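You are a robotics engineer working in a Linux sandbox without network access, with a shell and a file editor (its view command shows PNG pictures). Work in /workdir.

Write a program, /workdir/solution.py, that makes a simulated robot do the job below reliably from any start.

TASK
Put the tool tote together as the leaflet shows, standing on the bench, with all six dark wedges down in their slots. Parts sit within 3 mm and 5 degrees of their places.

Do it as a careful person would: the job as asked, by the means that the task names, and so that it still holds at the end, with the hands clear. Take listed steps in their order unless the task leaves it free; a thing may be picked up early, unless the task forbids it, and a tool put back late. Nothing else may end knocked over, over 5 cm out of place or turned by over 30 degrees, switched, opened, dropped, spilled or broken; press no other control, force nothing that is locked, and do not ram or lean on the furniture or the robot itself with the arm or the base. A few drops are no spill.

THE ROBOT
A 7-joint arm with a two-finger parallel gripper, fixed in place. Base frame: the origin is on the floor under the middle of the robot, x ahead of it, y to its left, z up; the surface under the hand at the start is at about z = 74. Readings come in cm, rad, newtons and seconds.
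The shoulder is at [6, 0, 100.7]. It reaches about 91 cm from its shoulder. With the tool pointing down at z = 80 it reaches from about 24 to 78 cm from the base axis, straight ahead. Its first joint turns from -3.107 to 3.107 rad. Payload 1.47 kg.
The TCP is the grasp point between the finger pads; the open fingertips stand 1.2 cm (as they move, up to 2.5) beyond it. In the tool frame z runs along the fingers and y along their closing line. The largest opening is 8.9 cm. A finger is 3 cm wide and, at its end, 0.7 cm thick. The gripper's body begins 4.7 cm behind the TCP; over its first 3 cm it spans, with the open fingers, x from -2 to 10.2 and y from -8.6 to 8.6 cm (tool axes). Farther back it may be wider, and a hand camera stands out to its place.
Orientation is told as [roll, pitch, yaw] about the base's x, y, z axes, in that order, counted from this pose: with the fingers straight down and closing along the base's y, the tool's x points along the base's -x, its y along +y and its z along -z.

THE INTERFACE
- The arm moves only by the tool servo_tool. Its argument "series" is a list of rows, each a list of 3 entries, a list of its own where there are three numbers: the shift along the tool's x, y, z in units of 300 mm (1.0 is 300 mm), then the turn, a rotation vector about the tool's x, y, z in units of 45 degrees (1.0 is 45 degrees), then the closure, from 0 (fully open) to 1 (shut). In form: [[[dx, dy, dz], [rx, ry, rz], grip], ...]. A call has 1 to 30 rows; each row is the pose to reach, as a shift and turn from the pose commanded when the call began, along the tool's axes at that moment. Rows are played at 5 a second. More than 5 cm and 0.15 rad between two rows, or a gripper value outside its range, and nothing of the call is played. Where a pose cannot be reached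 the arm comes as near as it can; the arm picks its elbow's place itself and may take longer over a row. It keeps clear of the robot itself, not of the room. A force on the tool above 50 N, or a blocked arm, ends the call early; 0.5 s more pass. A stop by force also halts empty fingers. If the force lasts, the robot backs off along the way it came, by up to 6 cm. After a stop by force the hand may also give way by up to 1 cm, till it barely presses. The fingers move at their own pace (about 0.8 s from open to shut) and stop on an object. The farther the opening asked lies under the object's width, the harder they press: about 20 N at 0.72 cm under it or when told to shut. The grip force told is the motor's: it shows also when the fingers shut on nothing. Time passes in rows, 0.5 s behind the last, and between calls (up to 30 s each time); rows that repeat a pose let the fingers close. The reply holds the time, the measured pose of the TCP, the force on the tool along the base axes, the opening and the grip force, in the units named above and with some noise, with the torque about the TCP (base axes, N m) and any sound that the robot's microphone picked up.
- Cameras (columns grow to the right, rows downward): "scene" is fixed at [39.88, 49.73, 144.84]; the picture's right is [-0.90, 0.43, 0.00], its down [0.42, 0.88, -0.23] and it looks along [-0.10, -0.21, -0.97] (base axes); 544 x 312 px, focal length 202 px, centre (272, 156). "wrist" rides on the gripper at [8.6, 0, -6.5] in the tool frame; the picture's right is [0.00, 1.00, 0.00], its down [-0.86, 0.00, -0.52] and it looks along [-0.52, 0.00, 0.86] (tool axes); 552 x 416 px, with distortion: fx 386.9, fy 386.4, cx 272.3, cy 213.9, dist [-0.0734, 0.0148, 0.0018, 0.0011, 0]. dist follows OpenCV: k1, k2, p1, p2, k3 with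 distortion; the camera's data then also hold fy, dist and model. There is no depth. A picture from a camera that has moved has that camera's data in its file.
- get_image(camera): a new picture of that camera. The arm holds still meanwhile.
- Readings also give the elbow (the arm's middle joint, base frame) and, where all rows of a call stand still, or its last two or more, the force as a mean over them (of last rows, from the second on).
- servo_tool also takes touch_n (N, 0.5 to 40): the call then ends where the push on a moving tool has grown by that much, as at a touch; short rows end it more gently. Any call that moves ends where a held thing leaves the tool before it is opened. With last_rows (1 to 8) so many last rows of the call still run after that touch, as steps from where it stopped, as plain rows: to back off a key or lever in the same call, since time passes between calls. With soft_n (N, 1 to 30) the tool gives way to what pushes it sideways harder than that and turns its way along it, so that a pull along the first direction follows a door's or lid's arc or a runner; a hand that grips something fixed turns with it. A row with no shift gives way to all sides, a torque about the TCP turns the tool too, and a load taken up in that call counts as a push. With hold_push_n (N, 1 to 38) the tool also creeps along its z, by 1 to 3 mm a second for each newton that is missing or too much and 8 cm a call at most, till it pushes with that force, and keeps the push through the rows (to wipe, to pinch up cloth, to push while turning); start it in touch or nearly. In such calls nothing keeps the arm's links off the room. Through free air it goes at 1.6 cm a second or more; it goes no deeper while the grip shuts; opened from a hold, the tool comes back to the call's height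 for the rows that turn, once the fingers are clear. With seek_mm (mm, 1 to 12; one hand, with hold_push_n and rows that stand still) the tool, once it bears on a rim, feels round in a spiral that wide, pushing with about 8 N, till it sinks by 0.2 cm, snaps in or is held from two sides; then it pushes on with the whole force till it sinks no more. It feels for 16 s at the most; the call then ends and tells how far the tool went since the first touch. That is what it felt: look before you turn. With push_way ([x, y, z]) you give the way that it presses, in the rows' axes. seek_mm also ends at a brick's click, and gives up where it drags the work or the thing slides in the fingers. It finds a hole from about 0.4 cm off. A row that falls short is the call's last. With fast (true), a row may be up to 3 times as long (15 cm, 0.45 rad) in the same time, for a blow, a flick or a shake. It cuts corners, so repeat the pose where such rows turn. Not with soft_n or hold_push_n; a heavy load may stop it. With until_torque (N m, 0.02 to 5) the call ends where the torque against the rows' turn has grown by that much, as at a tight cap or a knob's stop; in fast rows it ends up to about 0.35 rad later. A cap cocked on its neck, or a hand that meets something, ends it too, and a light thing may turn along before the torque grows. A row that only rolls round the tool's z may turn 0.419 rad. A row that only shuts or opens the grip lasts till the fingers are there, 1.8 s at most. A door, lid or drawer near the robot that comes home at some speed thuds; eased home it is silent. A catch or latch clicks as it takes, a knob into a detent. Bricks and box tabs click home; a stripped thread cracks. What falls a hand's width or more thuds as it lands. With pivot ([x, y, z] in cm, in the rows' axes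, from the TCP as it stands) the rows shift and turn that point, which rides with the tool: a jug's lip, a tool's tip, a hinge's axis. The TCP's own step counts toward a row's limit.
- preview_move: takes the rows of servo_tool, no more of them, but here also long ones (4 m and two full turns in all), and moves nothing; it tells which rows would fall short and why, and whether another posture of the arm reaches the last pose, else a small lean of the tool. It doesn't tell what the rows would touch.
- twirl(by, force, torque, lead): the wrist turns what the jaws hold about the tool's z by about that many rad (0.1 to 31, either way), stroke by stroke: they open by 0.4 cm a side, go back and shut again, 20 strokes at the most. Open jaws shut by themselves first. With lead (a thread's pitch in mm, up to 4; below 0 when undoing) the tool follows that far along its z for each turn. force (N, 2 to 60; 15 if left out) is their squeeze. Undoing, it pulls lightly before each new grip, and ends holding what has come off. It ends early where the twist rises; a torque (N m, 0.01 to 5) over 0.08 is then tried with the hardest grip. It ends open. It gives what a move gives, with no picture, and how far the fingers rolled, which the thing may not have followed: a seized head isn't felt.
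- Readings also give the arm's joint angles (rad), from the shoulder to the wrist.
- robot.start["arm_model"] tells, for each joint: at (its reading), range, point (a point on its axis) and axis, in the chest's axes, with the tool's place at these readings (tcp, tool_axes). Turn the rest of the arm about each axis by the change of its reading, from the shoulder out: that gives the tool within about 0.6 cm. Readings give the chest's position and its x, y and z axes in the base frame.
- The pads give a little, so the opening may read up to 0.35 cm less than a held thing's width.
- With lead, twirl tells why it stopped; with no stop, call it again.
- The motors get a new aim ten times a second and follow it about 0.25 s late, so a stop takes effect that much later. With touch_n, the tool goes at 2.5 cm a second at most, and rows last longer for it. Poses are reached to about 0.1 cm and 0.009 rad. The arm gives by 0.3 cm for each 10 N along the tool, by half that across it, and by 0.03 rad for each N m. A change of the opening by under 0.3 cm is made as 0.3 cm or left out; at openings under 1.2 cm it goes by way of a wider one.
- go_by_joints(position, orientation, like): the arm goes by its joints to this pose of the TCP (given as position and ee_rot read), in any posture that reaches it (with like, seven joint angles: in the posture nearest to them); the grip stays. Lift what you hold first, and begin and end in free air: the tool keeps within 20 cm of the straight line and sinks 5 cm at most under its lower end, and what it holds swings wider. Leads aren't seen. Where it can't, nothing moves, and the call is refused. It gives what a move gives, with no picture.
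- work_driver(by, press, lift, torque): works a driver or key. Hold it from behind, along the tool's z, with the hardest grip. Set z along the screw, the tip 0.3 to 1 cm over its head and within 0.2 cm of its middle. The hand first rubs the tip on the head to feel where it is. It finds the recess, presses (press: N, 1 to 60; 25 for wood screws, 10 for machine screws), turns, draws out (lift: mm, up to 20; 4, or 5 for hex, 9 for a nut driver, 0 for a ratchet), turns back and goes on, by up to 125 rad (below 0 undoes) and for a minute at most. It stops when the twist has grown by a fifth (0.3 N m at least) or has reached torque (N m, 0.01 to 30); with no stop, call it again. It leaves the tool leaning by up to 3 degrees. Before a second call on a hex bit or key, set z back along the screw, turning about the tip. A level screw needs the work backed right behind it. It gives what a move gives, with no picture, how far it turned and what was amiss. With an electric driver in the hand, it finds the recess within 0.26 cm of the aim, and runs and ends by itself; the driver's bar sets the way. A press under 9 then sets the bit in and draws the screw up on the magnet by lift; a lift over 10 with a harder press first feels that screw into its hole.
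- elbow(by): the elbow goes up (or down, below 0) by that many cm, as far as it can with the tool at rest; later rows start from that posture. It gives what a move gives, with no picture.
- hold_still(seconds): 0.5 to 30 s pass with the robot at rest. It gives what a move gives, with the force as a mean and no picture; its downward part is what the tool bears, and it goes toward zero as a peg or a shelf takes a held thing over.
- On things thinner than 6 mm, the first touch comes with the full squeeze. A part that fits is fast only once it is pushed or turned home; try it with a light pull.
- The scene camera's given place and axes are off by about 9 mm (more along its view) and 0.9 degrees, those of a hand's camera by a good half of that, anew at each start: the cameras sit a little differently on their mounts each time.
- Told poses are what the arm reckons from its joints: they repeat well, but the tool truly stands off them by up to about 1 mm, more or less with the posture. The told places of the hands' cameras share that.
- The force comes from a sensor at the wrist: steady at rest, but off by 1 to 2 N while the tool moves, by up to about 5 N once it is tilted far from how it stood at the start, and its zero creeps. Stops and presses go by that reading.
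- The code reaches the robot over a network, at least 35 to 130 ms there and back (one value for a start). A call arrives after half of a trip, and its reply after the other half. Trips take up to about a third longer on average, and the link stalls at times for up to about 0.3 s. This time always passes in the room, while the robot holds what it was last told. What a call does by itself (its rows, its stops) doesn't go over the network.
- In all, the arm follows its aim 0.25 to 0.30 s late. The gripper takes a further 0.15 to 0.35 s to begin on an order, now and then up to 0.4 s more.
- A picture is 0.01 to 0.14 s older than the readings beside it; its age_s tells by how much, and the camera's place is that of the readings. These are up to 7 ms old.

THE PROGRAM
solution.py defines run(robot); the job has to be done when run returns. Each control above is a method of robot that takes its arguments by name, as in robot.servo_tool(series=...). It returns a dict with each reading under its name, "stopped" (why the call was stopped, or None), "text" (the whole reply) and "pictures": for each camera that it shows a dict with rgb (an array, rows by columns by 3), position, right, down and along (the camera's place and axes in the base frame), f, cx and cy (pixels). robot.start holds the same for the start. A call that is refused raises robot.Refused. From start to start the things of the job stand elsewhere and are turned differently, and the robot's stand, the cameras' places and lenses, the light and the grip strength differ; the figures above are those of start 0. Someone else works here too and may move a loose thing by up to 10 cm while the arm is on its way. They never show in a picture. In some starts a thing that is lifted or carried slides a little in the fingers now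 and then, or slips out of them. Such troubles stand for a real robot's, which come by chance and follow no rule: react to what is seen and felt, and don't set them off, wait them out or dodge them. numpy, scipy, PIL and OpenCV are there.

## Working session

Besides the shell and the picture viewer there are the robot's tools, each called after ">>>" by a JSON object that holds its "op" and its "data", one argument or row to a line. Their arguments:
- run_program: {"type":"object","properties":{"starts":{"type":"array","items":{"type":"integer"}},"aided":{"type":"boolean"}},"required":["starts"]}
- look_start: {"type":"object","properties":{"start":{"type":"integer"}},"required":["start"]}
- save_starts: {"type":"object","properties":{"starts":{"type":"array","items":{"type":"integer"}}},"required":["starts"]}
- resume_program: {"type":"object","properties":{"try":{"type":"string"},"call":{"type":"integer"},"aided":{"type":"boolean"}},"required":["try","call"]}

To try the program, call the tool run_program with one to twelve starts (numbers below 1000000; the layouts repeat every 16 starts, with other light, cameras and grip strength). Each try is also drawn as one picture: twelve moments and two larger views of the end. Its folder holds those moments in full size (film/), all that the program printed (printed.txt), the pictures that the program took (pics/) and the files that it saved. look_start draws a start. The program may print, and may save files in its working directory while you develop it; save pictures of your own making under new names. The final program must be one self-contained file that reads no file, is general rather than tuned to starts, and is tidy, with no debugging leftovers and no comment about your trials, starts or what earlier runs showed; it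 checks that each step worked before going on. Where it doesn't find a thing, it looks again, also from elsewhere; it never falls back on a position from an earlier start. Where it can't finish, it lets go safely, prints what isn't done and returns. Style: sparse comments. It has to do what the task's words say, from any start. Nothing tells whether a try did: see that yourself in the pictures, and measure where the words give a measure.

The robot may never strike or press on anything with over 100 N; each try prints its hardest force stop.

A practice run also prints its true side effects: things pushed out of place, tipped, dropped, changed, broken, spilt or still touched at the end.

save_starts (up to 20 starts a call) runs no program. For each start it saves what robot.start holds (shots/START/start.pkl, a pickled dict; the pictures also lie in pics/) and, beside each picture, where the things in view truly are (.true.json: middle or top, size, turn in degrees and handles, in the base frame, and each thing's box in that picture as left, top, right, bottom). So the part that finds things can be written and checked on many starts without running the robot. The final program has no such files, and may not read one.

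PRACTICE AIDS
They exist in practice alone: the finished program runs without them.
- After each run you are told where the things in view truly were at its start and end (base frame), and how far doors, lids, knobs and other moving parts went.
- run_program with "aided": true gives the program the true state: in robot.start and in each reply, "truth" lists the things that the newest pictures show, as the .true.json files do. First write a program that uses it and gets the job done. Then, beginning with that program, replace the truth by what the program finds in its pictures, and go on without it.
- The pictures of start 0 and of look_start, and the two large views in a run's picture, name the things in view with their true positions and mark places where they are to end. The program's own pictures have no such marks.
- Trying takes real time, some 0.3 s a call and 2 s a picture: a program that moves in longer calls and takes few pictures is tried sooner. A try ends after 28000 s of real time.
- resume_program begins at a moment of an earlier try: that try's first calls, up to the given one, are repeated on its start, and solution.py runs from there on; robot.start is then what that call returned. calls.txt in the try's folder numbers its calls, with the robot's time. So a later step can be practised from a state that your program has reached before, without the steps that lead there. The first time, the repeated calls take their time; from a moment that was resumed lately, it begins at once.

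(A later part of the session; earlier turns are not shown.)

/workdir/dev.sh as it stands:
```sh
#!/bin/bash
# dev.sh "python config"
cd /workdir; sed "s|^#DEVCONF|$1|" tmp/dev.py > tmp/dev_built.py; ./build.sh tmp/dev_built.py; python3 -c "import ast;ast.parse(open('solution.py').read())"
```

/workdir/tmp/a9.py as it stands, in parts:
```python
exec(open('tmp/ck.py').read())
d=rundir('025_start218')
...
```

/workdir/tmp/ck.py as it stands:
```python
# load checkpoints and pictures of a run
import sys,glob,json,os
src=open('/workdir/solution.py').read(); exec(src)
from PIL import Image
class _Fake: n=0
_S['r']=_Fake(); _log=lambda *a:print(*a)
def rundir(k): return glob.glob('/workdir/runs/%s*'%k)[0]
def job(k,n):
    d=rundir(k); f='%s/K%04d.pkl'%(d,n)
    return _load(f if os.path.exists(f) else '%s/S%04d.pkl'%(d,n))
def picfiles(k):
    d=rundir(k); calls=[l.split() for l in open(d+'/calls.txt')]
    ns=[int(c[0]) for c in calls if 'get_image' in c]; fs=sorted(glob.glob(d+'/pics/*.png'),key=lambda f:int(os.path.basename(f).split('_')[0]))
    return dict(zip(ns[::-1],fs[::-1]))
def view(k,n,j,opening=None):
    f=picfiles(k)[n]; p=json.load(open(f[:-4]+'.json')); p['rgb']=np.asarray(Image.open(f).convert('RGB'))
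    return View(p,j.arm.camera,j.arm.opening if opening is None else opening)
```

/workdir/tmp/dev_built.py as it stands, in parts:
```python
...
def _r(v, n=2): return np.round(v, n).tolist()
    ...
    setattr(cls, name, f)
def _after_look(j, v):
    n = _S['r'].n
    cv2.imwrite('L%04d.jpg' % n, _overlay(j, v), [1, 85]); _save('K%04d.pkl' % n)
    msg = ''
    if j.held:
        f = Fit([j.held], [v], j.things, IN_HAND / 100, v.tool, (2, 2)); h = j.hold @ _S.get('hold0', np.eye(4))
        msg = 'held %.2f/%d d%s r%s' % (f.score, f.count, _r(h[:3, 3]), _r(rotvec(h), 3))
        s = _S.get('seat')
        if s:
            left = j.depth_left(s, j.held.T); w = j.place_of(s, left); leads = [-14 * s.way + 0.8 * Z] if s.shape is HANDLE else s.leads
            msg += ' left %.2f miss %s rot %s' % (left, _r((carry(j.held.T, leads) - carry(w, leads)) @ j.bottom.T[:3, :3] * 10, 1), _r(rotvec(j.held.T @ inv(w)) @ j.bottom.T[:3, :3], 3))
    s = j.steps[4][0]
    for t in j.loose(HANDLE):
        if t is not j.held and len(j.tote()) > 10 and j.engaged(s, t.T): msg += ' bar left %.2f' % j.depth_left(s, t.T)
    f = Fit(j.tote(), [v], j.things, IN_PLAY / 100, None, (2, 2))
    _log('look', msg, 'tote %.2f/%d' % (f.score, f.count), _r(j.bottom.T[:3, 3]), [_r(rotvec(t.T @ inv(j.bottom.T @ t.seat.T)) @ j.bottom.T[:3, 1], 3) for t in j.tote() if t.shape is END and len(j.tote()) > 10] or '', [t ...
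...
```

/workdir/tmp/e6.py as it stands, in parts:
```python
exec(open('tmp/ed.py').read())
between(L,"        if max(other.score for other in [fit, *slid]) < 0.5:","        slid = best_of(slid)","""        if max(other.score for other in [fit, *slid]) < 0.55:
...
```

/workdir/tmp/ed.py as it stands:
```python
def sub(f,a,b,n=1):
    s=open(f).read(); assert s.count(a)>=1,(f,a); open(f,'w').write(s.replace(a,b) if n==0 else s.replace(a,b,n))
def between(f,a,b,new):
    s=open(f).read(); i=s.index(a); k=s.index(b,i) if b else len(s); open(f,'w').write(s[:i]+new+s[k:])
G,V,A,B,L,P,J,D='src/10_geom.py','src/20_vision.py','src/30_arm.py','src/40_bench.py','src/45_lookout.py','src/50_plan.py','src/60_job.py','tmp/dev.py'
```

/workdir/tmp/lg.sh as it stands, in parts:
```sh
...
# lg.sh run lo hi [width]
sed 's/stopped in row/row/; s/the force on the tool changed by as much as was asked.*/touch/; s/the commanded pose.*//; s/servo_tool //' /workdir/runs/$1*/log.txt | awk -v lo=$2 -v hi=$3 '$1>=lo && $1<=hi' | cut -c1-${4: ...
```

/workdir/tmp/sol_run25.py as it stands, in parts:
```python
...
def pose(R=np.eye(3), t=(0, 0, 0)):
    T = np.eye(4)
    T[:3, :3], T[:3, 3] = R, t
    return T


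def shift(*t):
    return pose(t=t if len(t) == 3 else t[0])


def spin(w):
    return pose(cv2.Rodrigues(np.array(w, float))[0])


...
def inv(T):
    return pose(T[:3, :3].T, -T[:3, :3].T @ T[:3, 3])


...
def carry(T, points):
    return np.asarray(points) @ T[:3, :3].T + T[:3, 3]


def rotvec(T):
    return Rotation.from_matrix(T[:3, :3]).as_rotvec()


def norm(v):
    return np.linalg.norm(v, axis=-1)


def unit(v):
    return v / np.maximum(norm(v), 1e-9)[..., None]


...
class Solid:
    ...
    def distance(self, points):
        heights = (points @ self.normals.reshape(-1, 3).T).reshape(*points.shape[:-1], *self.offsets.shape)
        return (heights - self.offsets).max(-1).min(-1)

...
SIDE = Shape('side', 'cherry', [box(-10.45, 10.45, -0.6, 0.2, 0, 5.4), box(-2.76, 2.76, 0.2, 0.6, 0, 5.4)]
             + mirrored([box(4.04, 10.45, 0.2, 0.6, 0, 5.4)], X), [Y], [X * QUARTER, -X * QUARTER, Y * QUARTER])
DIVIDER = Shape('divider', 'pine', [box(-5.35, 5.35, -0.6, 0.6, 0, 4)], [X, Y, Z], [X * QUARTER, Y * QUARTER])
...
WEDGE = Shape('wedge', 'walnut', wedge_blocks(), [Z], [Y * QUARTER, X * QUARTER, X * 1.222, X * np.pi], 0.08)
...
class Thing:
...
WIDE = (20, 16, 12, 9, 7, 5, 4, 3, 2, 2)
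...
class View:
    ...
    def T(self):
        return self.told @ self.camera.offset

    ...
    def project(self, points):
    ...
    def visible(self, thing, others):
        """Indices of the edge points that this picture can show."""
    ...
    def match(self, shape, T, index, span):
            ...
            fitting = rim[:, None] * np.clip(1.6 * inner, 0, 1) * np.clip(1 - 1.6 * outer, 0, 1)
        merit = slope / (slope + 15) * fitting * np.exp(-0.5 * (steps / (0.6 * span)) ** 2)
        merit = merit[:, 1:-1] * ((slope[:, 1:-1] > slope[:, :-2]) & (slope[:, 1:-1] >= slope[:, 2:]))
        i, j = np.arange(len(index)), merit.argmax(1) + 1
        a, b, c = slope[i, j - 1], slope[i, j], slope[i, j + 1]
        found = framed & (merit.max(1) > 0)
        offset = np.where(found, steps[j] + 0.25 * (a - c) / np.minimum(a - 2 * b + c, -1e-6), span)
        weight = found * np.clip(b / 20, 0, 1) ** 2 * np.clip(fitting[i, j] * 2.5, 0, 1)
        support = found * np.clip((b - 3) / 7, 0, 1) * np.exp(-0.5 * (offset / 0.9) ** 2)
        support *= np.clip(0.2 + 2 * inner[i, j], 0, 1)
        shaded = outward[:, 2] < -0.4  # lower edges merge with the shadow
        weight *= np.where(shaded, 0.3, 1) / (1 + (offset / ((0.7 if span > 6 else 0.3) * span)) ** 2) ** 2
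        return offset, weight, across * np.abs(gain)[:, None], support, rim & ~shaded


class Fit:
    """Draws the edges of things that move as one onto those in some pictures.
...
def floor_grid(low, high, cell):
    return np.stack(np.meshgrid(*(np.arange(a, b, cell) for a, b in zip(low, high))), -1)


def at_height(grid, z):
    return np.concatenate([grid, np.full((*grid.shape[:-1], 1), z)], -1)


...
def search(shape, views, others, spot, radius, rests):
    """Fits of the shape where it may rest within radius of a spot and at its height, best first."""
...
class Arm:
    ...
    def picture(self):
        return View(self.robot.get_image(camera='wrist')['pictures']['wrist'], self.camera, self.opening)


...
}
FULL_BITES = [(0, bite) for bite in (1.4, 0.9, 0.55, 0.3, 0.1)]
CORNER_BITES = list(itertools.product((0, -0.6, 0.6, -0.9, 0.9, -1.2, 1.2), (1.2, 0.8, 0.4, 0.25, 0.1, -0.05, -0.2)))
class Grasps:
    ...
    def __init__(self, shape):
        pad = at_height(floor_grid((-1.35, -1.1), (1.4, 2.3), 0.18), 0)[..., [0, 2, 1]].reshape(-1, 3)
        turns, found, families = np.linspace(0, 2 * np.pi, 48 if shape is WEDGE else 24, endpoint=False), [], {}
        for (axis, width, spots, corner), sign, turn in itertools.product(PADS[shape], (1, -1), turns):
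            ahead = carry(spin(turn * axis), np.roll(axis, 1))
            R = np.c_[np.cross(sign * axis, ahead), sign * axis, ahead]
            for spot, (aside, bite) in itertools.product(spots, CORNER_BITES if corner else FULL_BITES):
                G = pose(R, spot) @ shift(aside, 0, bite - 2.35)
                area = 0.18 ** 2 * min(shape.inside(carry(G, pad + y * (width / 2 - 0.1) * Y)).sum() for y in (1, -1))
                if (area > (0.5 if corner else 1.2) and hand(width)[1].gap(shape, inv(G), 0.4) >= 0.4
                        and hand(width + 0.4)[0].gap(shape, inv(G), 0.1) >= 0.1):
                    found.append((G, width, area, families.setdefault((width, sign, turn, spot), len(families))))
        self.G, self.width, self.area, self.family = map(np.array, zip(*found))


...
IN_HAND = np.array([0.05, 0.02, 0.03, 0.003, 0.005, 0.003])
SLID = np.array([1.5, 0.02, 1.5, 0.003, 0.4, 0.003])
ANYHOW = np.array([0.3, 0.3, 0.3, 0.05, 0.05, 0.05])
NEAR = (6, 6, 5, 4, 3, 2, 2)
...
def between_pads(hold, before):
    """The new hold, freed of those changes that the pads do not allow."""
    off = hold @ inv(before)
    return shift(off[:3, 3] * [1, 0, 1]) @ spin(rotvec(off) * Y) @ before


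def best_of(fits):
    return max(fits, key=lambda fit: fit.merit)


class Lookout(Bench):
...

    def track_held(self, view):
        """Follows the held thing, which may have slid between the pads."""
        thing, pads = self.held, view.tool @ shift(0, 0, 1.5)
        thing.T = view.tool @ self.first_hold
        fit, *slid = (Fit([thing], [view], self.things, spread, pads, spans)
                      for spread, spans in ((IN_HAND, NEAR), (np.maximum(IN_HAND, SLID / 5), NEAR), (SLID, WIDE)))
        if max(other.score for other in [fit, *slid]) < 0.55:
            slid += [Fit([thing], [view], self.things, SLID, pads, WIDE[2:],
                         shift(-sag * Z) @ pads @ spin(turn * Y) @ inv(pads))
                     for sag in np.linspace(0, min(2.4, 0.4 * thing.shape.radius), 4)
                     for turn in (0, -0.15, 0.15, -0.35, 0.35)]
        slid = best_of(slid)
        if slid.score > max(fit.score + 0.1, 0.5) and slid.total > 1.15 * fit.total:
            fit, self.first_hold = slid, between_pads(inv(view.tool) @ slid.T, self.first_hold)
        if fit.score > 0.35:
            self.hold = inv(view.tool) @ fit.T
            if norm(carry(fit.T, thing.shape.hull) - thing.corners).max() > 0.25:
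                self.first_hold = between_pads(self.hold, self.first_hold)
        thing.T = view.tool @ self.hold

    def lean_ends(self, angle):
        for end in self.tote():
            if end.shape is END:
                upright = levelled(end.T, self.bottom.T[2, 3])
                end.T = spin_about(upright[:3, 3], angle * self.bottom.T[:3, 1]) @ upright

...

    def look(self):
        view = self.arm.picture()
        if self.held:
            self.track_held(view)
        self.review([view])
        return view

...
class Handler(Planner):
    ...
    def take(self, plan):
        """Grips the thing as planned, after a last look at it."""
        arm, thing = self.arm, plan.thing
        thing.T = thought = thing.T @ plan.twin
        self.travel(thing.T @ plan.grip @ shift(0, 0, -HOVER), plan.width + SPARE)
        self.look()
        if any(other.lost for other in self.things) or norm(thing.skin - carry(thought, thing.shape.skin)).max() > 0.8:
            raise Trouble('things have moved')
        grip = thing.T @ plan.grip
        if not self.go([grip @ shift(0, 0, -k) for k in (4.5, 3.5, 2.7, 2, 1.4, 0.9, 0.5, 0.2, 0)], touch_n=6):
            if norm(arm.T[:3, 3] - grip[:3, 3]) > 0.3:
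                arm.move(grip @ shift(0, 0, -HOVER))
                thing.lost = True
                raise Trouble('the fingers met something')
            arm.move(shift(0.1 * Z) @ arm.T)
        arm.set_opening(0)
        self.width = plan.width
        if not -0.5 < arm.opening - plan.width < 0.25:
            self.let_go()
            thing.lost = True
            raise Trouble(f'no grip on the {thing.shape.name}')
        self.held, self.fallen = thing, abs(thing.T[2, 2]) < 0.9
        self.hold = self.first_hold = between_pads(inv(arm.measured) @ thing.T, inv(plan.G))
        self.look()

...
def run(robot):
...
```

View /workdir/tmp/v.png

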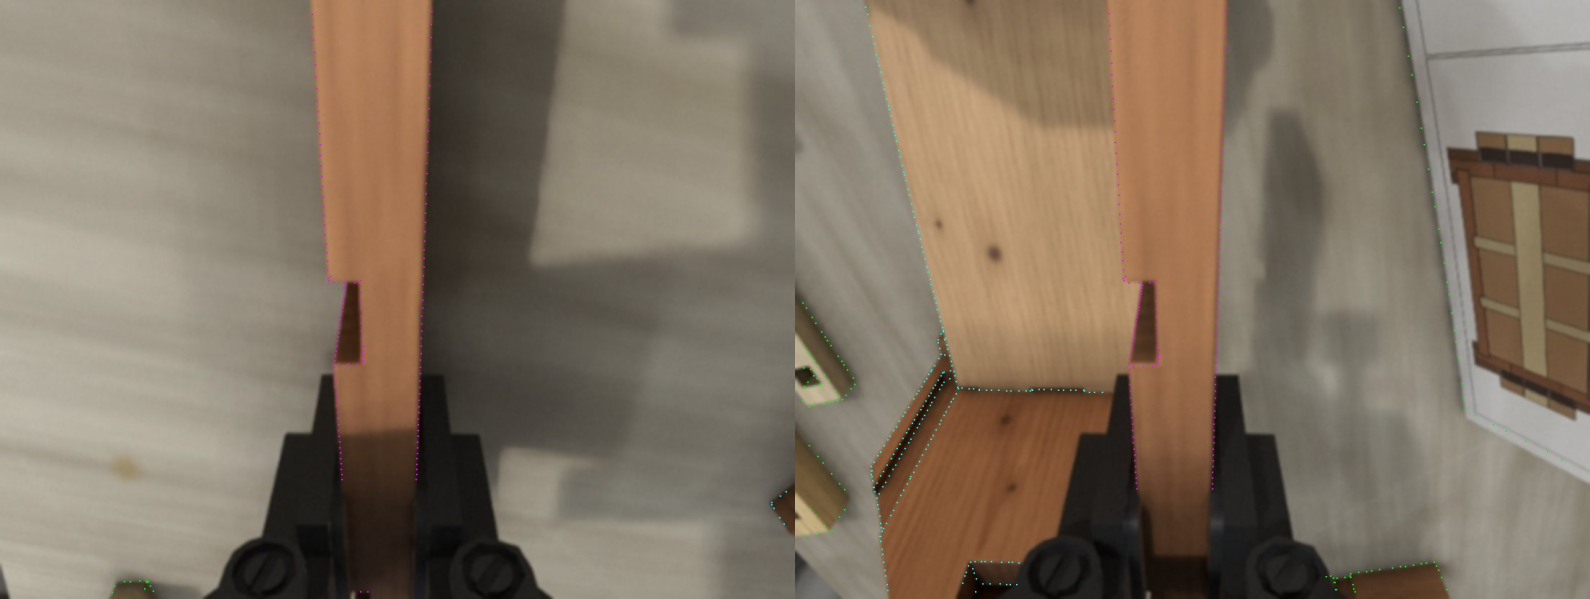

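```bash
cd /workdir
cat > tmp/e1.py <<'E'
exec(open('tmp/ed.py').read())
sub(A,'''        pad = at_height(floor_grid((-1.35, -1.1), (1.4, 2.3), 0.18), 0)[..., [0, 2, 1]].reshape(-1, 3)
''','')
sub(A,"carry(G, pad + y","carry(G, PAD + y")
sub(A,"FULL_BITES = ","PAD = at_height(floor_grid((-1.35, -1.1), (1.4, 2.3), 0.18), 0)[..., [0, 2, 1]].reshape(-1, 3)\nFULL_BITES = ")
sub(L,"SLID = np.array([1.5, 0.02, 1.5, 0.003, 0.4, 0.003])\n",'''JUST_TAKEN = np.array([0.05, 0.02, 0.001, 0.003, 0.0001, 0.003])
SAGGED = np.array([0.001, 0.02, 1.5, 0.003, 0.0001, 0.003])
SWUNG = np.array([0.003, 0.02, 1.5, 0.003, 0.4, 0.003])
KNOCKED = np.array([1.5, 0.02, 1.5, 0.003, 0.4, 0.003])
''')
between(L,"    def track_held(","    def lean_ends",'''    def pads_frame(self, tool):
        """The middle of the pads' patch on the held thing, with y across the pads and z upward between them."""
        pad, closing = carry(tool, PAD), tool[:3, 1]
        depths = self.held.shape.distance(carry(inv(self.held.T), pad))
        up = unit(Z - closing[2] * closing)
        return pose(np.c_[np.cross(closing, up), closing, up], pad[depths <= max(0, depths.min())].mean(0))

    def track_held(self, view, just_taken=False):
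        """Follows the held thing, which may have slid down between the pads and swung about them.

        A board is seen edge on, which tells little of its pitch: that is kept unless the picture clearly differs.
        """
        thing = self.held
        thing.T = view.tool @ self.first_hold
        pads = self.pads_frame(view.tool)
        x, _, z = carry(inv(pads), thing.middle)
        bite = carry(inv(pads), thing.corners)[:, 2].max() - carry(inv(pads) @ view.tool, PAD)[:, 2].min()

        def fitted(spread, spans, sag=0, turn=0):
            moved = Thing(thing.shape, pads @ shift(-sag * Z) @ spin(turn * Y) @ inv(pads) @ thing.T)
            return Fit([moved], [view], [other for other in self.things if other is not thing], spread, pads, spans)

        def sunk(fit):
            return (thing.middle - carry(fit.T, thing.shape.middle)) @ pads[:3, 2]

        edge_on = thing.shape in (SIDE, DIVIDER) and self.width < 2
        fit = first = fitted(IN_HAND if not edge_on else JUST_TAKEN if just_taken else SAGGED, NEAR)
        sags = np.arange(0, min(bite, 3.6), 0.6)
        rounds = [(SAGGED, sags, [0], 0.5, 0.1), (SWUNG, sags[::2], np.sign(x) * np.array([0, 0.15, 0.35]), 0.55, 0.12),
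                  (KNOCKED, sags[::2], [0, -0.25, 0.25], 0.68, 0.18)]
        for spread, sags, turns, least, lead in rounds:
            if fit.score < 1 - lead and not (just_taken and fit.score > 0.5) and (spread is not SWUNG or abs(x) > 0.5):
                fits = [fitted(spread, WIDE[2:], sag, turn) for sag in sags for turn in turns]
                fit = best_of([fit] + [other for other in fits if other.score > max(fit.score + lead, least)
                                       and other.total > 1.15 * fit.total and (spread is KNOCKED or sunk(other) > 0)])
        if fit.score > 0.35:
            self.hold = inv(view.tool) @ fit.T
            if just_taken or fit is not first or norm(carry(fit.T, thing.shape.hull) - thing.corners).max() > 0.25:
                self.first_hold = between_pads(self.hold, self.first_hold)
        thing.T = view.tool @ self.hold

''')
sub(L,'''    def look(self):
        view = self.arm.picture()
        if self.held:
            self.track_held(view)''','''    def look(self, just_taken=False):
        view = self.arm.picture()
        if self.held:
            self.track_held(view, just_taken)''')
sub(J,'''inv(plan.G))
        self.look()''','''inv(plan.G))
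        self.look(just_taken=True)''')
sub(D,"def _after_look(j, v):","def _after_look(j, v, **k):")
E
python3 tmp/e1.py; ./dev.sh "MAX_TROUBLE=7"
cat > tmp/a8.py <<'E'
# replay track_held over runs' looks; prints where old or new deviates
exec(open('tmp/ck.py').read())
import re
def replay(run,lo=0,hi=9999,verbose=False):
  fresh=False; last=None; tt=0; cnt=0
  for l in open(rundir(run)+'/log.txt'):
    w=l.split()
    if len(w)>1 and w[1]=='take': fresh=True
    if ' look held' not in l: continue
    n=int(w[0])
    if not lo<=n<=hi: continue
    j=job(run,n); v=view(run,n,j); old=j.hold
    if fresh or last is None:
        fh=h=f0=j.first_hold; prev=(np.zeros(3),np.zeros(3))
    last=1
    j.first_hold,j.hold=fh,h; t=time.time(); j.track_held(v,fresh); t=time.time()-t; fh,h=j.first_hold,j.hold; tt+=t; cnt+=1
    f=Fit([j.held],[v],j.things,IN_HAND/100,v.tool,(2,2))
    d=lambda H:((H@inv(f0)@shift(0,0,1.5))[:3,3]-1.5*Z,rotvec(H@inv(f0))[1])
    cur=tuple(np.r_[d(H)[0][[0,2]],d(H)[1]*8] for H in (h,old))
    if verbose or max(np.abs(a-b).max() for a,b in zip(cur,prev))>0.3:
        print(run[-3:],n,j.held.shape.name[:4],'F' if fresh else '','%.2f/%d'%(f.score,f.count),'new',_r(cur[0]/[1,1,8]),'old',_r(cur[1]/[1,1,8]),l.split()[3],flush=True); prev=cur
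    fresh=False
  print(run,'looks',cnt,'t %.2f'%(tt/max(cnt,1)),flush=True)
if sys.argv[1]=='-v': replay(sys.argv[2],int(sys.argv[3]),int(sys.argv[4]),True)
else:
  for r in sys.argv[1:]: replay('0*_start'+r)
E
export OMP_NUM_THREADS=1; (python3 tmp/a8.py 210 211 212 213 214 215 > tmp/o1.txt 2>&1 &) ; timeout 570 python3 tmp/a8.py 216 217 218 219 220 221 > tmp/o2.txt 2>&1; cat tmp/o1.txt tmp/o2.txt
```

```text
210 285 wedg  0.54/42 new [-0.06, -0.0, 0.0] old [0.33, -0.32, 0.03] 0.68/71
210 556 divi  0.25/1 new [-0.02, -0.0, 0.0] old [-0.1, 0.17, -0.09] 0.73/22
0*_start210 looks 136 t 0.45
211 319 wedg  0.44/24 new [-0.04, -0.02, -0.0] old [-0.29, 0.07, 0.06] 0.52/31
0*_start211 looks 131 t 0.52
212 140 wedg  0.93/66 new [-0.04, 0.14, -0.1] old [-0.39, 0.56, 0.02] 0.84/71
212 403 side  0.68/81 new [0.01, 0.01, -0.0] old [-0.1, -0.29, -0.05] 0.86/82
212 413 side  0.82/91 new [-0.06, 0.06, -0.09] old [-0.06, 0.08, -0.09] 0.82/91
212 663 side  0.83/94 new [0.06, 0.12, -0.08] old [-0.01, 0.21, -0.06] 0.83/92
212 757 side  0.85/139 new [0.04, 0.04, 0.1] old [-0.08, -0.03, 0.07] 0.78/136
212 761 side  0.85/143 new [0.03, 0.07, 0.23] old [2.07, -0.39, 0.24] 0.58/150
212 798 side  0.84/147 new [-0.2, 0.29, -0.07] old [-0.25, 0.26, -0.07] 0.83/147
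212 853 side  0.83/145 new [0.05, 0.23, 0.2] old [0.03, 0.18, 0.19] 0.83/144
212 859 side  0.74/123 new [1.28, 2.59, 0.19] old [1.41, 2.59, 0.19] 0.79/123
212 904 side  0.77/103 new [0.08, 0.22, -0.07] old [-0.02, 0.33, -0.05] 0.75/99
212 998 side  0.82/104 new [0.08, 0.77, -0.07] old [0.03, 0.7, -0.08] 0.83/104
212 1274 divi  0.54/94 new [-0.03, 1.31, -0.0] old [-0.02, 1.54, 0.08] 0.55/101
212 1278 divi  0.76/96 new [-0.22, 1.49, 0.06] old [-0.22, 1.47, 0.04] 0.74/96
212 1340 divi  0.67/94 new [-0.24, 1.14, 0.06] old [-0.24, 1.31, 0.09] 0.72/94
212 1344 divi  0.73/94 new [-0.26, 0.94, 0.06] old [-0.21, 1.23, 0.13] 0.84/121
212 1348 divi  0.79/127 new [-0.06, 1.32, 0.26] old [-0.12, 1.19, 0.23] 0.79/122
212 1369 divi  0.68/130 new [-0.02, -0.01, -0.0] old [-0.17, -0.19, -0.04] 0.84/97
212 1416 divi  0.72/119 new [-0.02, 3.24, 0.0] old [0.08, 3.62, 0.15] 0.56/122
212 1418 divi  0.60/151 new [-0.01, 3.27, 0.0] old [-0.07, 3.11, -0.05] 0.65/149
216 269 wedg  0.27/46 new [-0.08, -0.01, 0.0] old [1.45, 0.0, -0.51] 0.52/63
216 338 wedg  0.51/63 new [-0.04, -0.0, -0.0] old [1.26, -0.44, -0.4] 0.63/66
216 394 wedg  0.40/64 new [0.02, 0.01, -0.0] old [1.2, -0.44, -0.3] 0.54/63
216 401 wedg  0.39/48 new [-0.01, 0.01, -0.0] old [1.7, 0.02, -0.8] 0.59/59
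216 453 wedg  0.52/45 new [0.01, 0.0, 0.0] old [0.75, -0.29, -0.13] 0.60/66
216 455 wedg  0.69/40 new [0.71, -0.51, -0.14] old [0.75, -0.29, -0.13] 0.62/39
216 459 wedg  0.42/72 new [0.77, -0.49, -0.14] old [1.06, -0.35, -0.43] 0.57/63
0*_start216 looks 56 t 0.36
217 212 wedg  0.41/17 new [-0.04, -0.02, -0.0] old [0.89, 0.02, -0.16] 0.60/63
217 218 wedg  0.68/57 new [-0.07, -0.03, -0.0] old [-0.2, 0.03, 0.02] 0.71/57
217 251 wedg  0.43/24 new [-0.05, -0.01, -0.0] old [0.98, 0.25, -0.38] 0.62/67
217 253 wedg  0.62/31 new [-0.06, -0.02, -0.0] old [0.05, -0.12, -0.02] 0.64/31
217 354 wedg  0.38/45 new [-0.04, -0.01, -0.0] old [0.73, 0.39, -0.3] 0.68/56
217 452 side  0.75/149 new [0.0, 0.6, -0.0] old [-0.01, 0.24, -0.06] 0.84/148
0*_start217 looks 112 t 0.41
218 224 wedg  0.80/89 new [0.04, 0.29, -0.01] old [-0.01, 0.09, 0.12] 0.71/90
218 296 wedg  0.44/56 new [-0.07, -0.05, 0.0] old [0.25, -0.34, -0.02] 0.56/49
218 350 wedg  0.48/76 new [0.02, -0.03, 0.0] old [1.44, 0.06, -0.5] 0.70/74
218 582 side  0.88/148 new [-0.32, 0.24, -0.01] old [-0.19, -0.03, -0.0] 0.85/152
218 749 divi  0.83/97 new [-0.02, 0.29, 0.0] old [-0.01, 0.33, 0.01] 0.82/97
218 801 hand  0.72/89 new [-0.05, 0.07, 0.07] old [-0.05, 0.04, 0.06] 0.73/89
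0*_start218 looks 147 t 0.37
0*_start219 looks 115 t 0.35
0*_start220 looks 87 t 0.41
0*_start221 looks 113 t 0.30
```

```bash
cd /workdir; cat tmp/o1.txt | tail -n +24; cat > tmp/a9.py <<'E'
exec(open('tmp/ck.py').read())
ims=[]
j0=job('025_start212',398); H=j0.first_hold
print(_r(j0.arm.camera.offset[:3,3]),_r(rotvec(j0.arm.camera.offset),3))
for n in 398,403,413:
    j=job('025_start212',n); v=view('025_start212',n,j); t=j.held; t.T=v.tool@H
    print('eye in side frame',_r(carry(inv(t.T),v.T[:3,3])))
    k=5; im=cv2.resize(v.image[:300,230:340,::-1].astype(np.uint8),None,fx=k,fy=3,interpolation=cv2.INTER_CUBIC)
    for p in ((v.project(carry(t.T,t.shape.edges[v.visible(t,j.things)]))[0]-[230,0]+.5)*[k,3]).round().astype(int): cv2.circle(im,tuple(p),1,(255,0,255),-1)
    ims.append(im)
cv2.imwrite('tmp/v.png',np.hstack(ims))
E
OMP_NUM_THREADS=1 python3 tmp/a9.py
```

```text
212 1418 divi  0.60/151 new [-0.01, 3.27, 0.0] old [-0.07, 3.11, -0.05] 0.65/149
0*_start212 looks 227 t 0.48
[0.2, 0.17, -0.5] [0.0, -0.001, -0.002]
eye in side frame [7.45, -0.2, 11.59]
eye in side frame [7.45, -0.2, 11.59]
eye in side frame [7.45, -0.2, 11.59]
```

View /workdir/tmp/v.png

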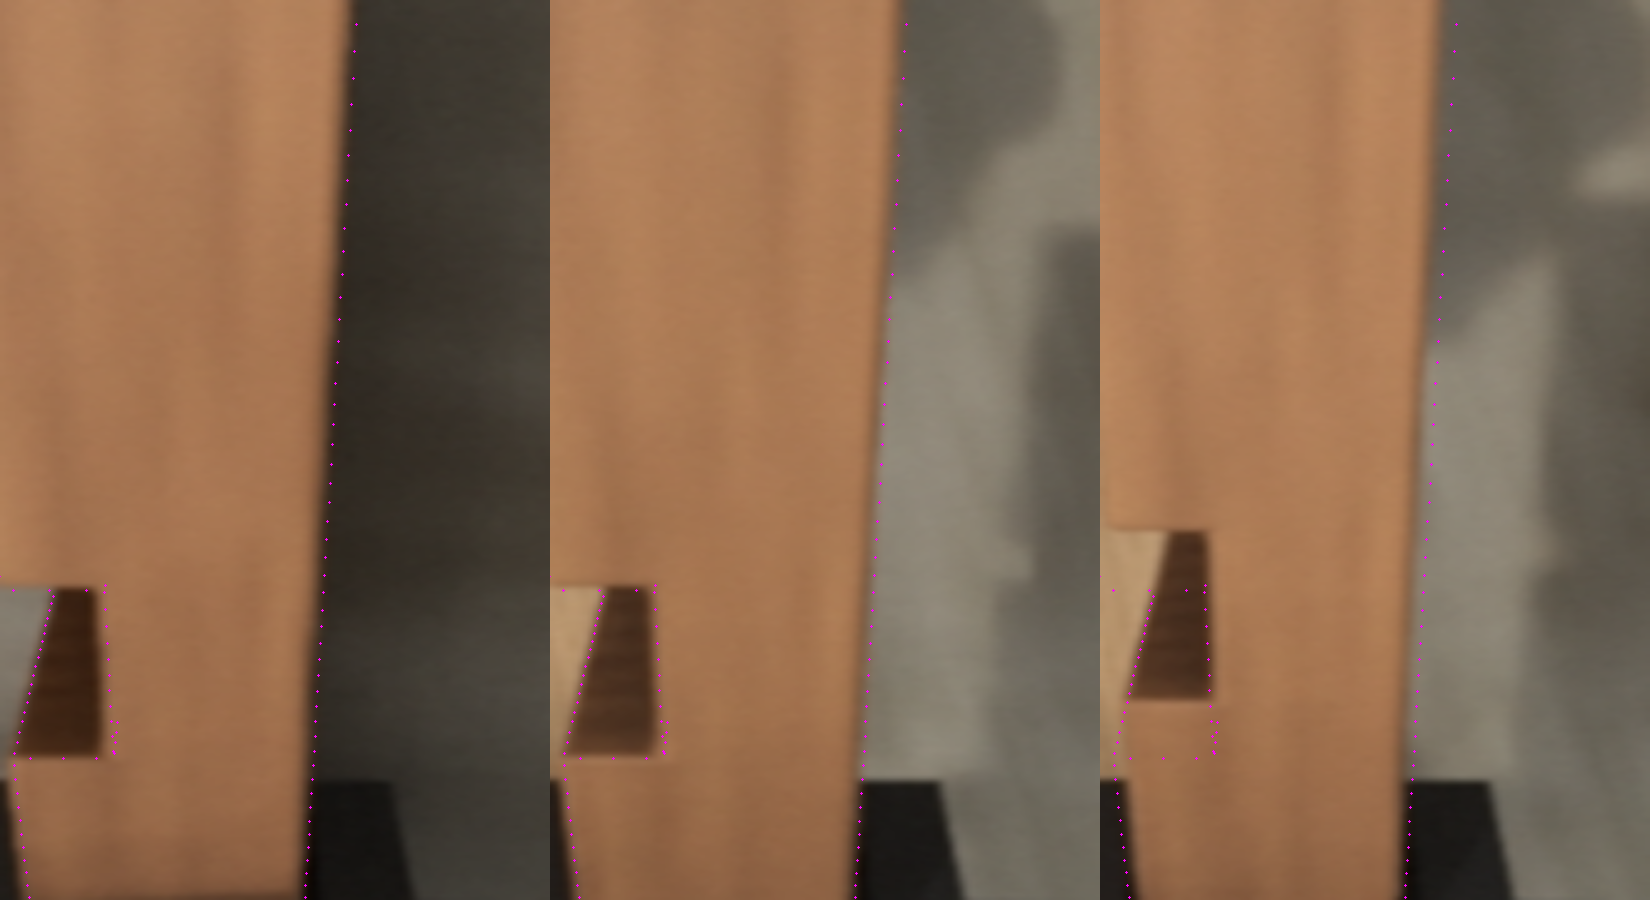

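```bash
cd /workdir; pkill -f a8.py; cat > tmp/e1.py <<'E'
exec(open('tmp/ed.py').read())
sub(V,"np.exp(-0.5 * (offset / 0.9) ** 2)","np.exp(-0.5 * (offset / np.maximum(0.9, 0.037 * np.abs(gain))) ** 2)")
between(L,"        x, _, z = carry(inv(pads), thing.middle)","    def lean_ends",'''        lever = carry(inv(pads), thing.middle)[0]
        bite = carry(inv(pads), thing.corners)[:, 2].max() - carry(inv(pads) @ view.tool, PAD)[:, 2].min()
        others = [other for other in self.things if other is not thing]

        def fitted(spread, spans, sag=0, turn=0):
            moved = Thing(thing.shape, pads @ shift(-sag * Z) @ spin(turn * Y) @ inv(pads) @ thing.T)
            return Fit([moved], [view], others, spread, pads, spans)

        def by_gravity(fit):
            move = inv(pads) @ fit.T @ inv(thing.T) @ pads
            return carry(move, lever * X)[2] < -0.1 and np.sign(lever) * rotvec(move)[1] > -0.02

        edge_on = thing.shape in (SIDE, DIVIDER) and self.width < 2
        fit = first = fitted(IN_HAND if not edge_on else JUST_TAKEN if just_taken else SAGGED, NEAR)
        sags = np.arange(0, min(bite, 3.6), 0.6)
        for spread, sags, turns, below, least in (
                (SAGGED, sags, [0], 0.85, 0.55),
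                (SWUNG, sags[::2], np.sign(lever) * np.array([0, 0.15, 0.35]), 0.85 * (abs(lever) > 0.5), 0.6),
                (KNOCKED, sags[::2], [0, -0.25, 0.25], 0.55 * (thing.shape is not WEDGE), 0.66)):
            if fit.score < (min(below, 0.45) if just_taken else below):
                fits = [fitted(spread, WIDE[2:], sag, turn) for sag in sags for turn in turns]
                fit = best_of([fit] + [other for other in fits if other.score > max(fit.score + 0.1, least)
                                       and other.total > 1.12 * fit.total and (spread is KNOCKED or by_gravity(other))])
        if fit.score > 0.35:
            self.hold = inv(view.tool) @ fit.T
            if just_taken or fit is not first or norm(carry(fit.T, thing.shape.hull) - thing.corners).max() > 0.25:
                self.first_hold = between_pads(self.hold, self.first_hold)
        thing.T = view.tool @ self.hold

''')
E
python3 tmp/e1.py; ./dev.sh "MAX_TROUBLE=7"
export OMP_NUM_THREADS=1; (python3 tmp/a8.py 212 214 215 208 207 205 > tmp/o1.txt 2>&1 &) ; (python3 tmp/a8.py 216 217 218 213 200 201 202 203 204 206 209 > tmp/o2.txt 2>&1 &)
cat > tmp/a10.py <<'E'
import re,glob,collections
import numpy as np
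rows=collections.defaultdict(list)
for r in '210 211 213 219 221 218 220 217 203 207 209'.split():
    f=glob.glob('/workdir/runs/0*_start%s/log.txt'%r)[0]; al=False; name=None
    for l in open(f):
        w=l.split()
        if len(w)<2: continue
        if w[1]=='take': name=w[2]
        if w[1]=='align': al=True; g=w[2]
        elif w[1]!='look' and w[1]!='!': al=False
        if al and w[1]=='look':
            m=re.search(r'tote ([\d.]+)/(\d+)',l); rows[name,g].append((float(m[1]),int(m[2])))
for k,v in rows.items():
    v=np.array(v); print(k,len(v),'score pct',np.percentile(v[:,0],[0,2,10,50]).round(2),'count',np.percentile(v[:,1],[0,2,10,50]))
E
python3 tmp/a10.py
```

```text
('wedge', '2.2') 123 score pct [0.04 0.53 0.73 0.82] count [170.   178.44 186.   249.  ]
('side', '9.85') 93 score pct [0.79 0.83 0.86 0.93] count [138.   141.68 150.   161.  ]
('divider', '4.0') 68 score pct [0.56 0.6  0.73 0.79] count [269.   297.68 317.9  354.5 ]
('handle', '25.4') 37 score pct [0.   0.01 0.75 0.88] count [ 41.    41.72 174.6  350.  ]
('handle', '4.0') 32 score pct [0.57 0.66 0.74 0.8 ] count [351.  351.  411.6 494. ]
```

```bash
cd /workdir; for r in 210 211 213 219 221 218 220 217 203 207 209; do grep -H "look held" runs/0*_start$r/log.txt | grep left | grep -E "tote 0\.[0-4][0-9]/" | sed 's/runs.//; s/.log.txt//; s/miss.*tote/tote/' | cut -c1-170; done | head -30; grep -m3 -A3 "align 4.0" runs/025_start210/log.txt | cut -c1-220 | head -8
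```

```text
025_start210: 486 look held 0.78/125 d[-0.06, 0.01, -0.05] r[0.001, -0.002, -0.0] left 0.36 tote 0.00/0 [46.56, 48.18, 73.93]  
025_start210: 662 look held 0.56/88 d[-0.04, 0.0, -0.07] r[0.0, -0.01, -0.001] left 17.92 tote 0.00/0 [46.21, 48.16, 73.93] [0.0, 0.0] 
025_start210: 665 look held 0.48/90 d[-0.0, -0.0, -0.07] r[0.0, -0.014, -0.0] left 14.94 tote 0.12/2 [46.21, 48.16, 73.93] [0.0, 0.0] 
025_start210: 838 look held 0.67/59 d[-0.11, -0.01, -0.01] r[0.0, -0.002, 0.0] left -10.33 tote 0.40/2 [46.27, 48.0, 73.93] [0.0, 0.0] 
025_start211: 565 look held 0.78/78 d[0.05, -0.01, -0.17] r[0.0, -0.034, 0.005] left 0.48 tote 0.26/11 [50.96, 37.66, 73.88]  
025_start211: 567 look held 0.78/78 d[0.06, -0.01, -0.15] r[-0.001, -0.037, 0.003] left 0.28 tote 0.24/9 [50.96, 37.66, 73.88]  
025_start211: 759 look held 0.59/88 d[-0.06, -0.0, 0.01] r[-0.0, 0.0, 0.0] left 18.15 tote 0.00/0 [50.98, 37.55, 73.88] [-0.0, 0.0] 
025_start211: 762 look held 0.55/88 d[-0.07, -0.01, 0.01] r[-0.0, 0.001, 0.001] left 15.18 tote 0.22/2 [50.98, 37.55, 73.88] [0.0, 0.0] 
025_start211: 765 look held 0.53/88 d[-0.04, -0.0, 0.02] r[-0.0, -0.002, 0.0] left 12.30 tote 0.37/48 [50.98, 37.55, 73.88] [-0.0, -0.0] 
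025_start213: 612 look held 0.51/88 d[-0.1, -0.01, -0.28] r[0.0, -0.071, -0.002] left 17.99 tote 0.00/0 [45.71, 28.75, 73.82] [-0.0, -0.0] 
025_start213: 615 look held 0.41/86 d[-0.12, -0.01, -0.29] r[0.0, -0.071, -0.001] left 14.95 tote 0.00/0 [45.71, 28.75, 73.82] [0.0, 0.0] 
025_start219: 404 look held 0.78/82 d[-0.03, 0.01, 0.04] r[0.0, 0.002, -0.001] left 0.37 tote 0.00/0 [41.34, 33.22, 73.88]  
025_start219: 574 look held 0.74/90 d[0.0, 0.0, -0.09] r[-0.0, 0.004, 0.0] left 20.80 tote 0.00/0 [41.28, 33.05, 73.88] [0.0, 0.0] 
025_start219: 577 look held 0.72/90 d[-0.01, 0.0, -0.08] r[0.0, 0.002, 0.002] left 17.74 tote 0.00/0 [41.28, 33.05, 73.88] [-0.0, -0.0] 
025_start221: 431 look held 0.84/136 d[-0.0, -0.02, -0.01] r[-0.001, -0.001, 0.001] left 0.30 tote 0.36/22 [47.06, 32.62, 73.89]  
025_start221: 643 look held 0.62/88 d[-0.12, -0.02, -0.13] r[-0.0, -0.004, -0.001] left 17.69 tote 0.00/0 [46.83, 32.56, 73.89] [0.0, 0.0] 
025_start221: 646 look held 0.62/88 d[-0.11, -0.02, -0.13] r[-0.001, -0.003, -0.001] left 14.75 tote 0.44/6 [46.83, 32.56, 73.89] [0.0, 0.0] 
025_start218: 306 look held 0.45/64 d[0.27, 0.01, -0.42] r[-0.0, -0.026, -0.0] left 2.51 tote 0.47/189 [39.86, 40.31, 73.85]  
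025_start218: 660 look held 0.75/117 d[0.09, 0.0, 0.01] r[-0.0, -0.002, -0.0] left 0.37 tote 0.14/17 [39.41, 40.28, 73.78]  
025_start218: 835 look held 0.61/86 d[-0.17, -0.0, -0.05] r[0.0, -0.027, -0.001] left 18.24 tote 0.00/0 [39.5, 40.04, 73.78] [0.0, 0.0] 
025_start218: 838 look held 0.54/86 d[-0.18, -0.0, -0.03] r[0.0, -0.022, 0.0] left 15.31 tote 0.28/2 [39.5, 40.04, 73.78] [-0.0, -0.0] 
025_start220: 526 look held 0.50/88 d[-0.01, 0.01, -0.06] r[0.0, -0.006, 0.001] left 17.93 tote 0.00/0 [44.85, 37.03, 73.91] [-0.0, -0.0] 
025_start220: 529 look held 0.58/88 d[-0.01, 0.01, -0.06] r[0.0, -0.006, 0.001] left 14.93 tote 0.46/8 [44.85, 37.03, 73.91] [0.0, 0.0] 
025_start220: 532 look held 0.55/90 d[-0.01, 0.01, -0.06] r[0.0, -0.004, 0.002] left 12.02 tote 0.44/42 [44.85, 37.03, 73.91] [0.0, 0.0] 
025_start217: 214 look held 0.60/69 d[1.16, -0.01, 0.03] r[0.001, -0.163, -0.0] left 2.53 tote 0.15/194 [53.12, -9.33, 73.9]  ['bottom']
025_start217: 215 look held 0.49/56 d[1.16, -0.01, 0.03] r[0.001, -0.163, -0.0] left 2.53 tote 0.16/193 [53.12, -9.33, 73.9]  ['bottom']
025_start217: 218 look held 0.71/57 d[-0.2, 0.02, 0.02] r[-0.001, 0.016, 0.0] left 0.51 tote 0.28/38 [53.12, -9.33, 73.9]  ['bottom']
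025_start217: 253 look held 0.64/31 d[0.05, 0.0, -0.25] r[0.0, -0.021, 0.0] left 2.45 tote 0.04/203 [53.53, -9.85, 73.9]  ['bottom']
025_start217: 254 look held 0.66/31 d[0.05, 0.0, -0.25] r[0.0, -0.021, 0.0] left 2.44 tote 0.04/203 [53.53, -9.85, 73.9]  ['bottom']
025_start217: 740 look held 0.59/107 d[-0.04, 0.02, -0.01] r[0.001, 0.009, -0.002] left 20.94 tote 0.00/0 [53.95, -11.72, 73.9] [0.0, 0.0] 
  93 align 4.0 0
  98   creep False steps 3 of 0.7 F [-1.3, -1.3, -0.7, 1.9]
  99 look held 0.85/297 d[-0.04, 0.0, 0.01] r[-0.001, 0.004, 0.001] left 4.30 miss [[0.1, -0.5, 0.7], [-0.1, -0.5, 0.6]] rot [-0.001, -0.002, 0.002] tote 0.86/108 [46.49, 48.17, 73.91]  
 102   creep False steps 1 of 0.7 F [-1.2, 0.7]
--
 184 align 4.0 0
 189   creep False steps 3 of 0.7 F [-1.6, -1.5, -0.3, 1.7]
 190 look held 0.86/366 d[0.08, -0.01, -0.03] r[-0.002, -0.006, 0.001] left 4.22 miss [[-0.1, 1.3, 0.5], [0.1, 1.3, 0.6]] rot [-0.002, -0.001, 0.003] tote 0.91/98 [46.88, 47.85, 73.9]  
```

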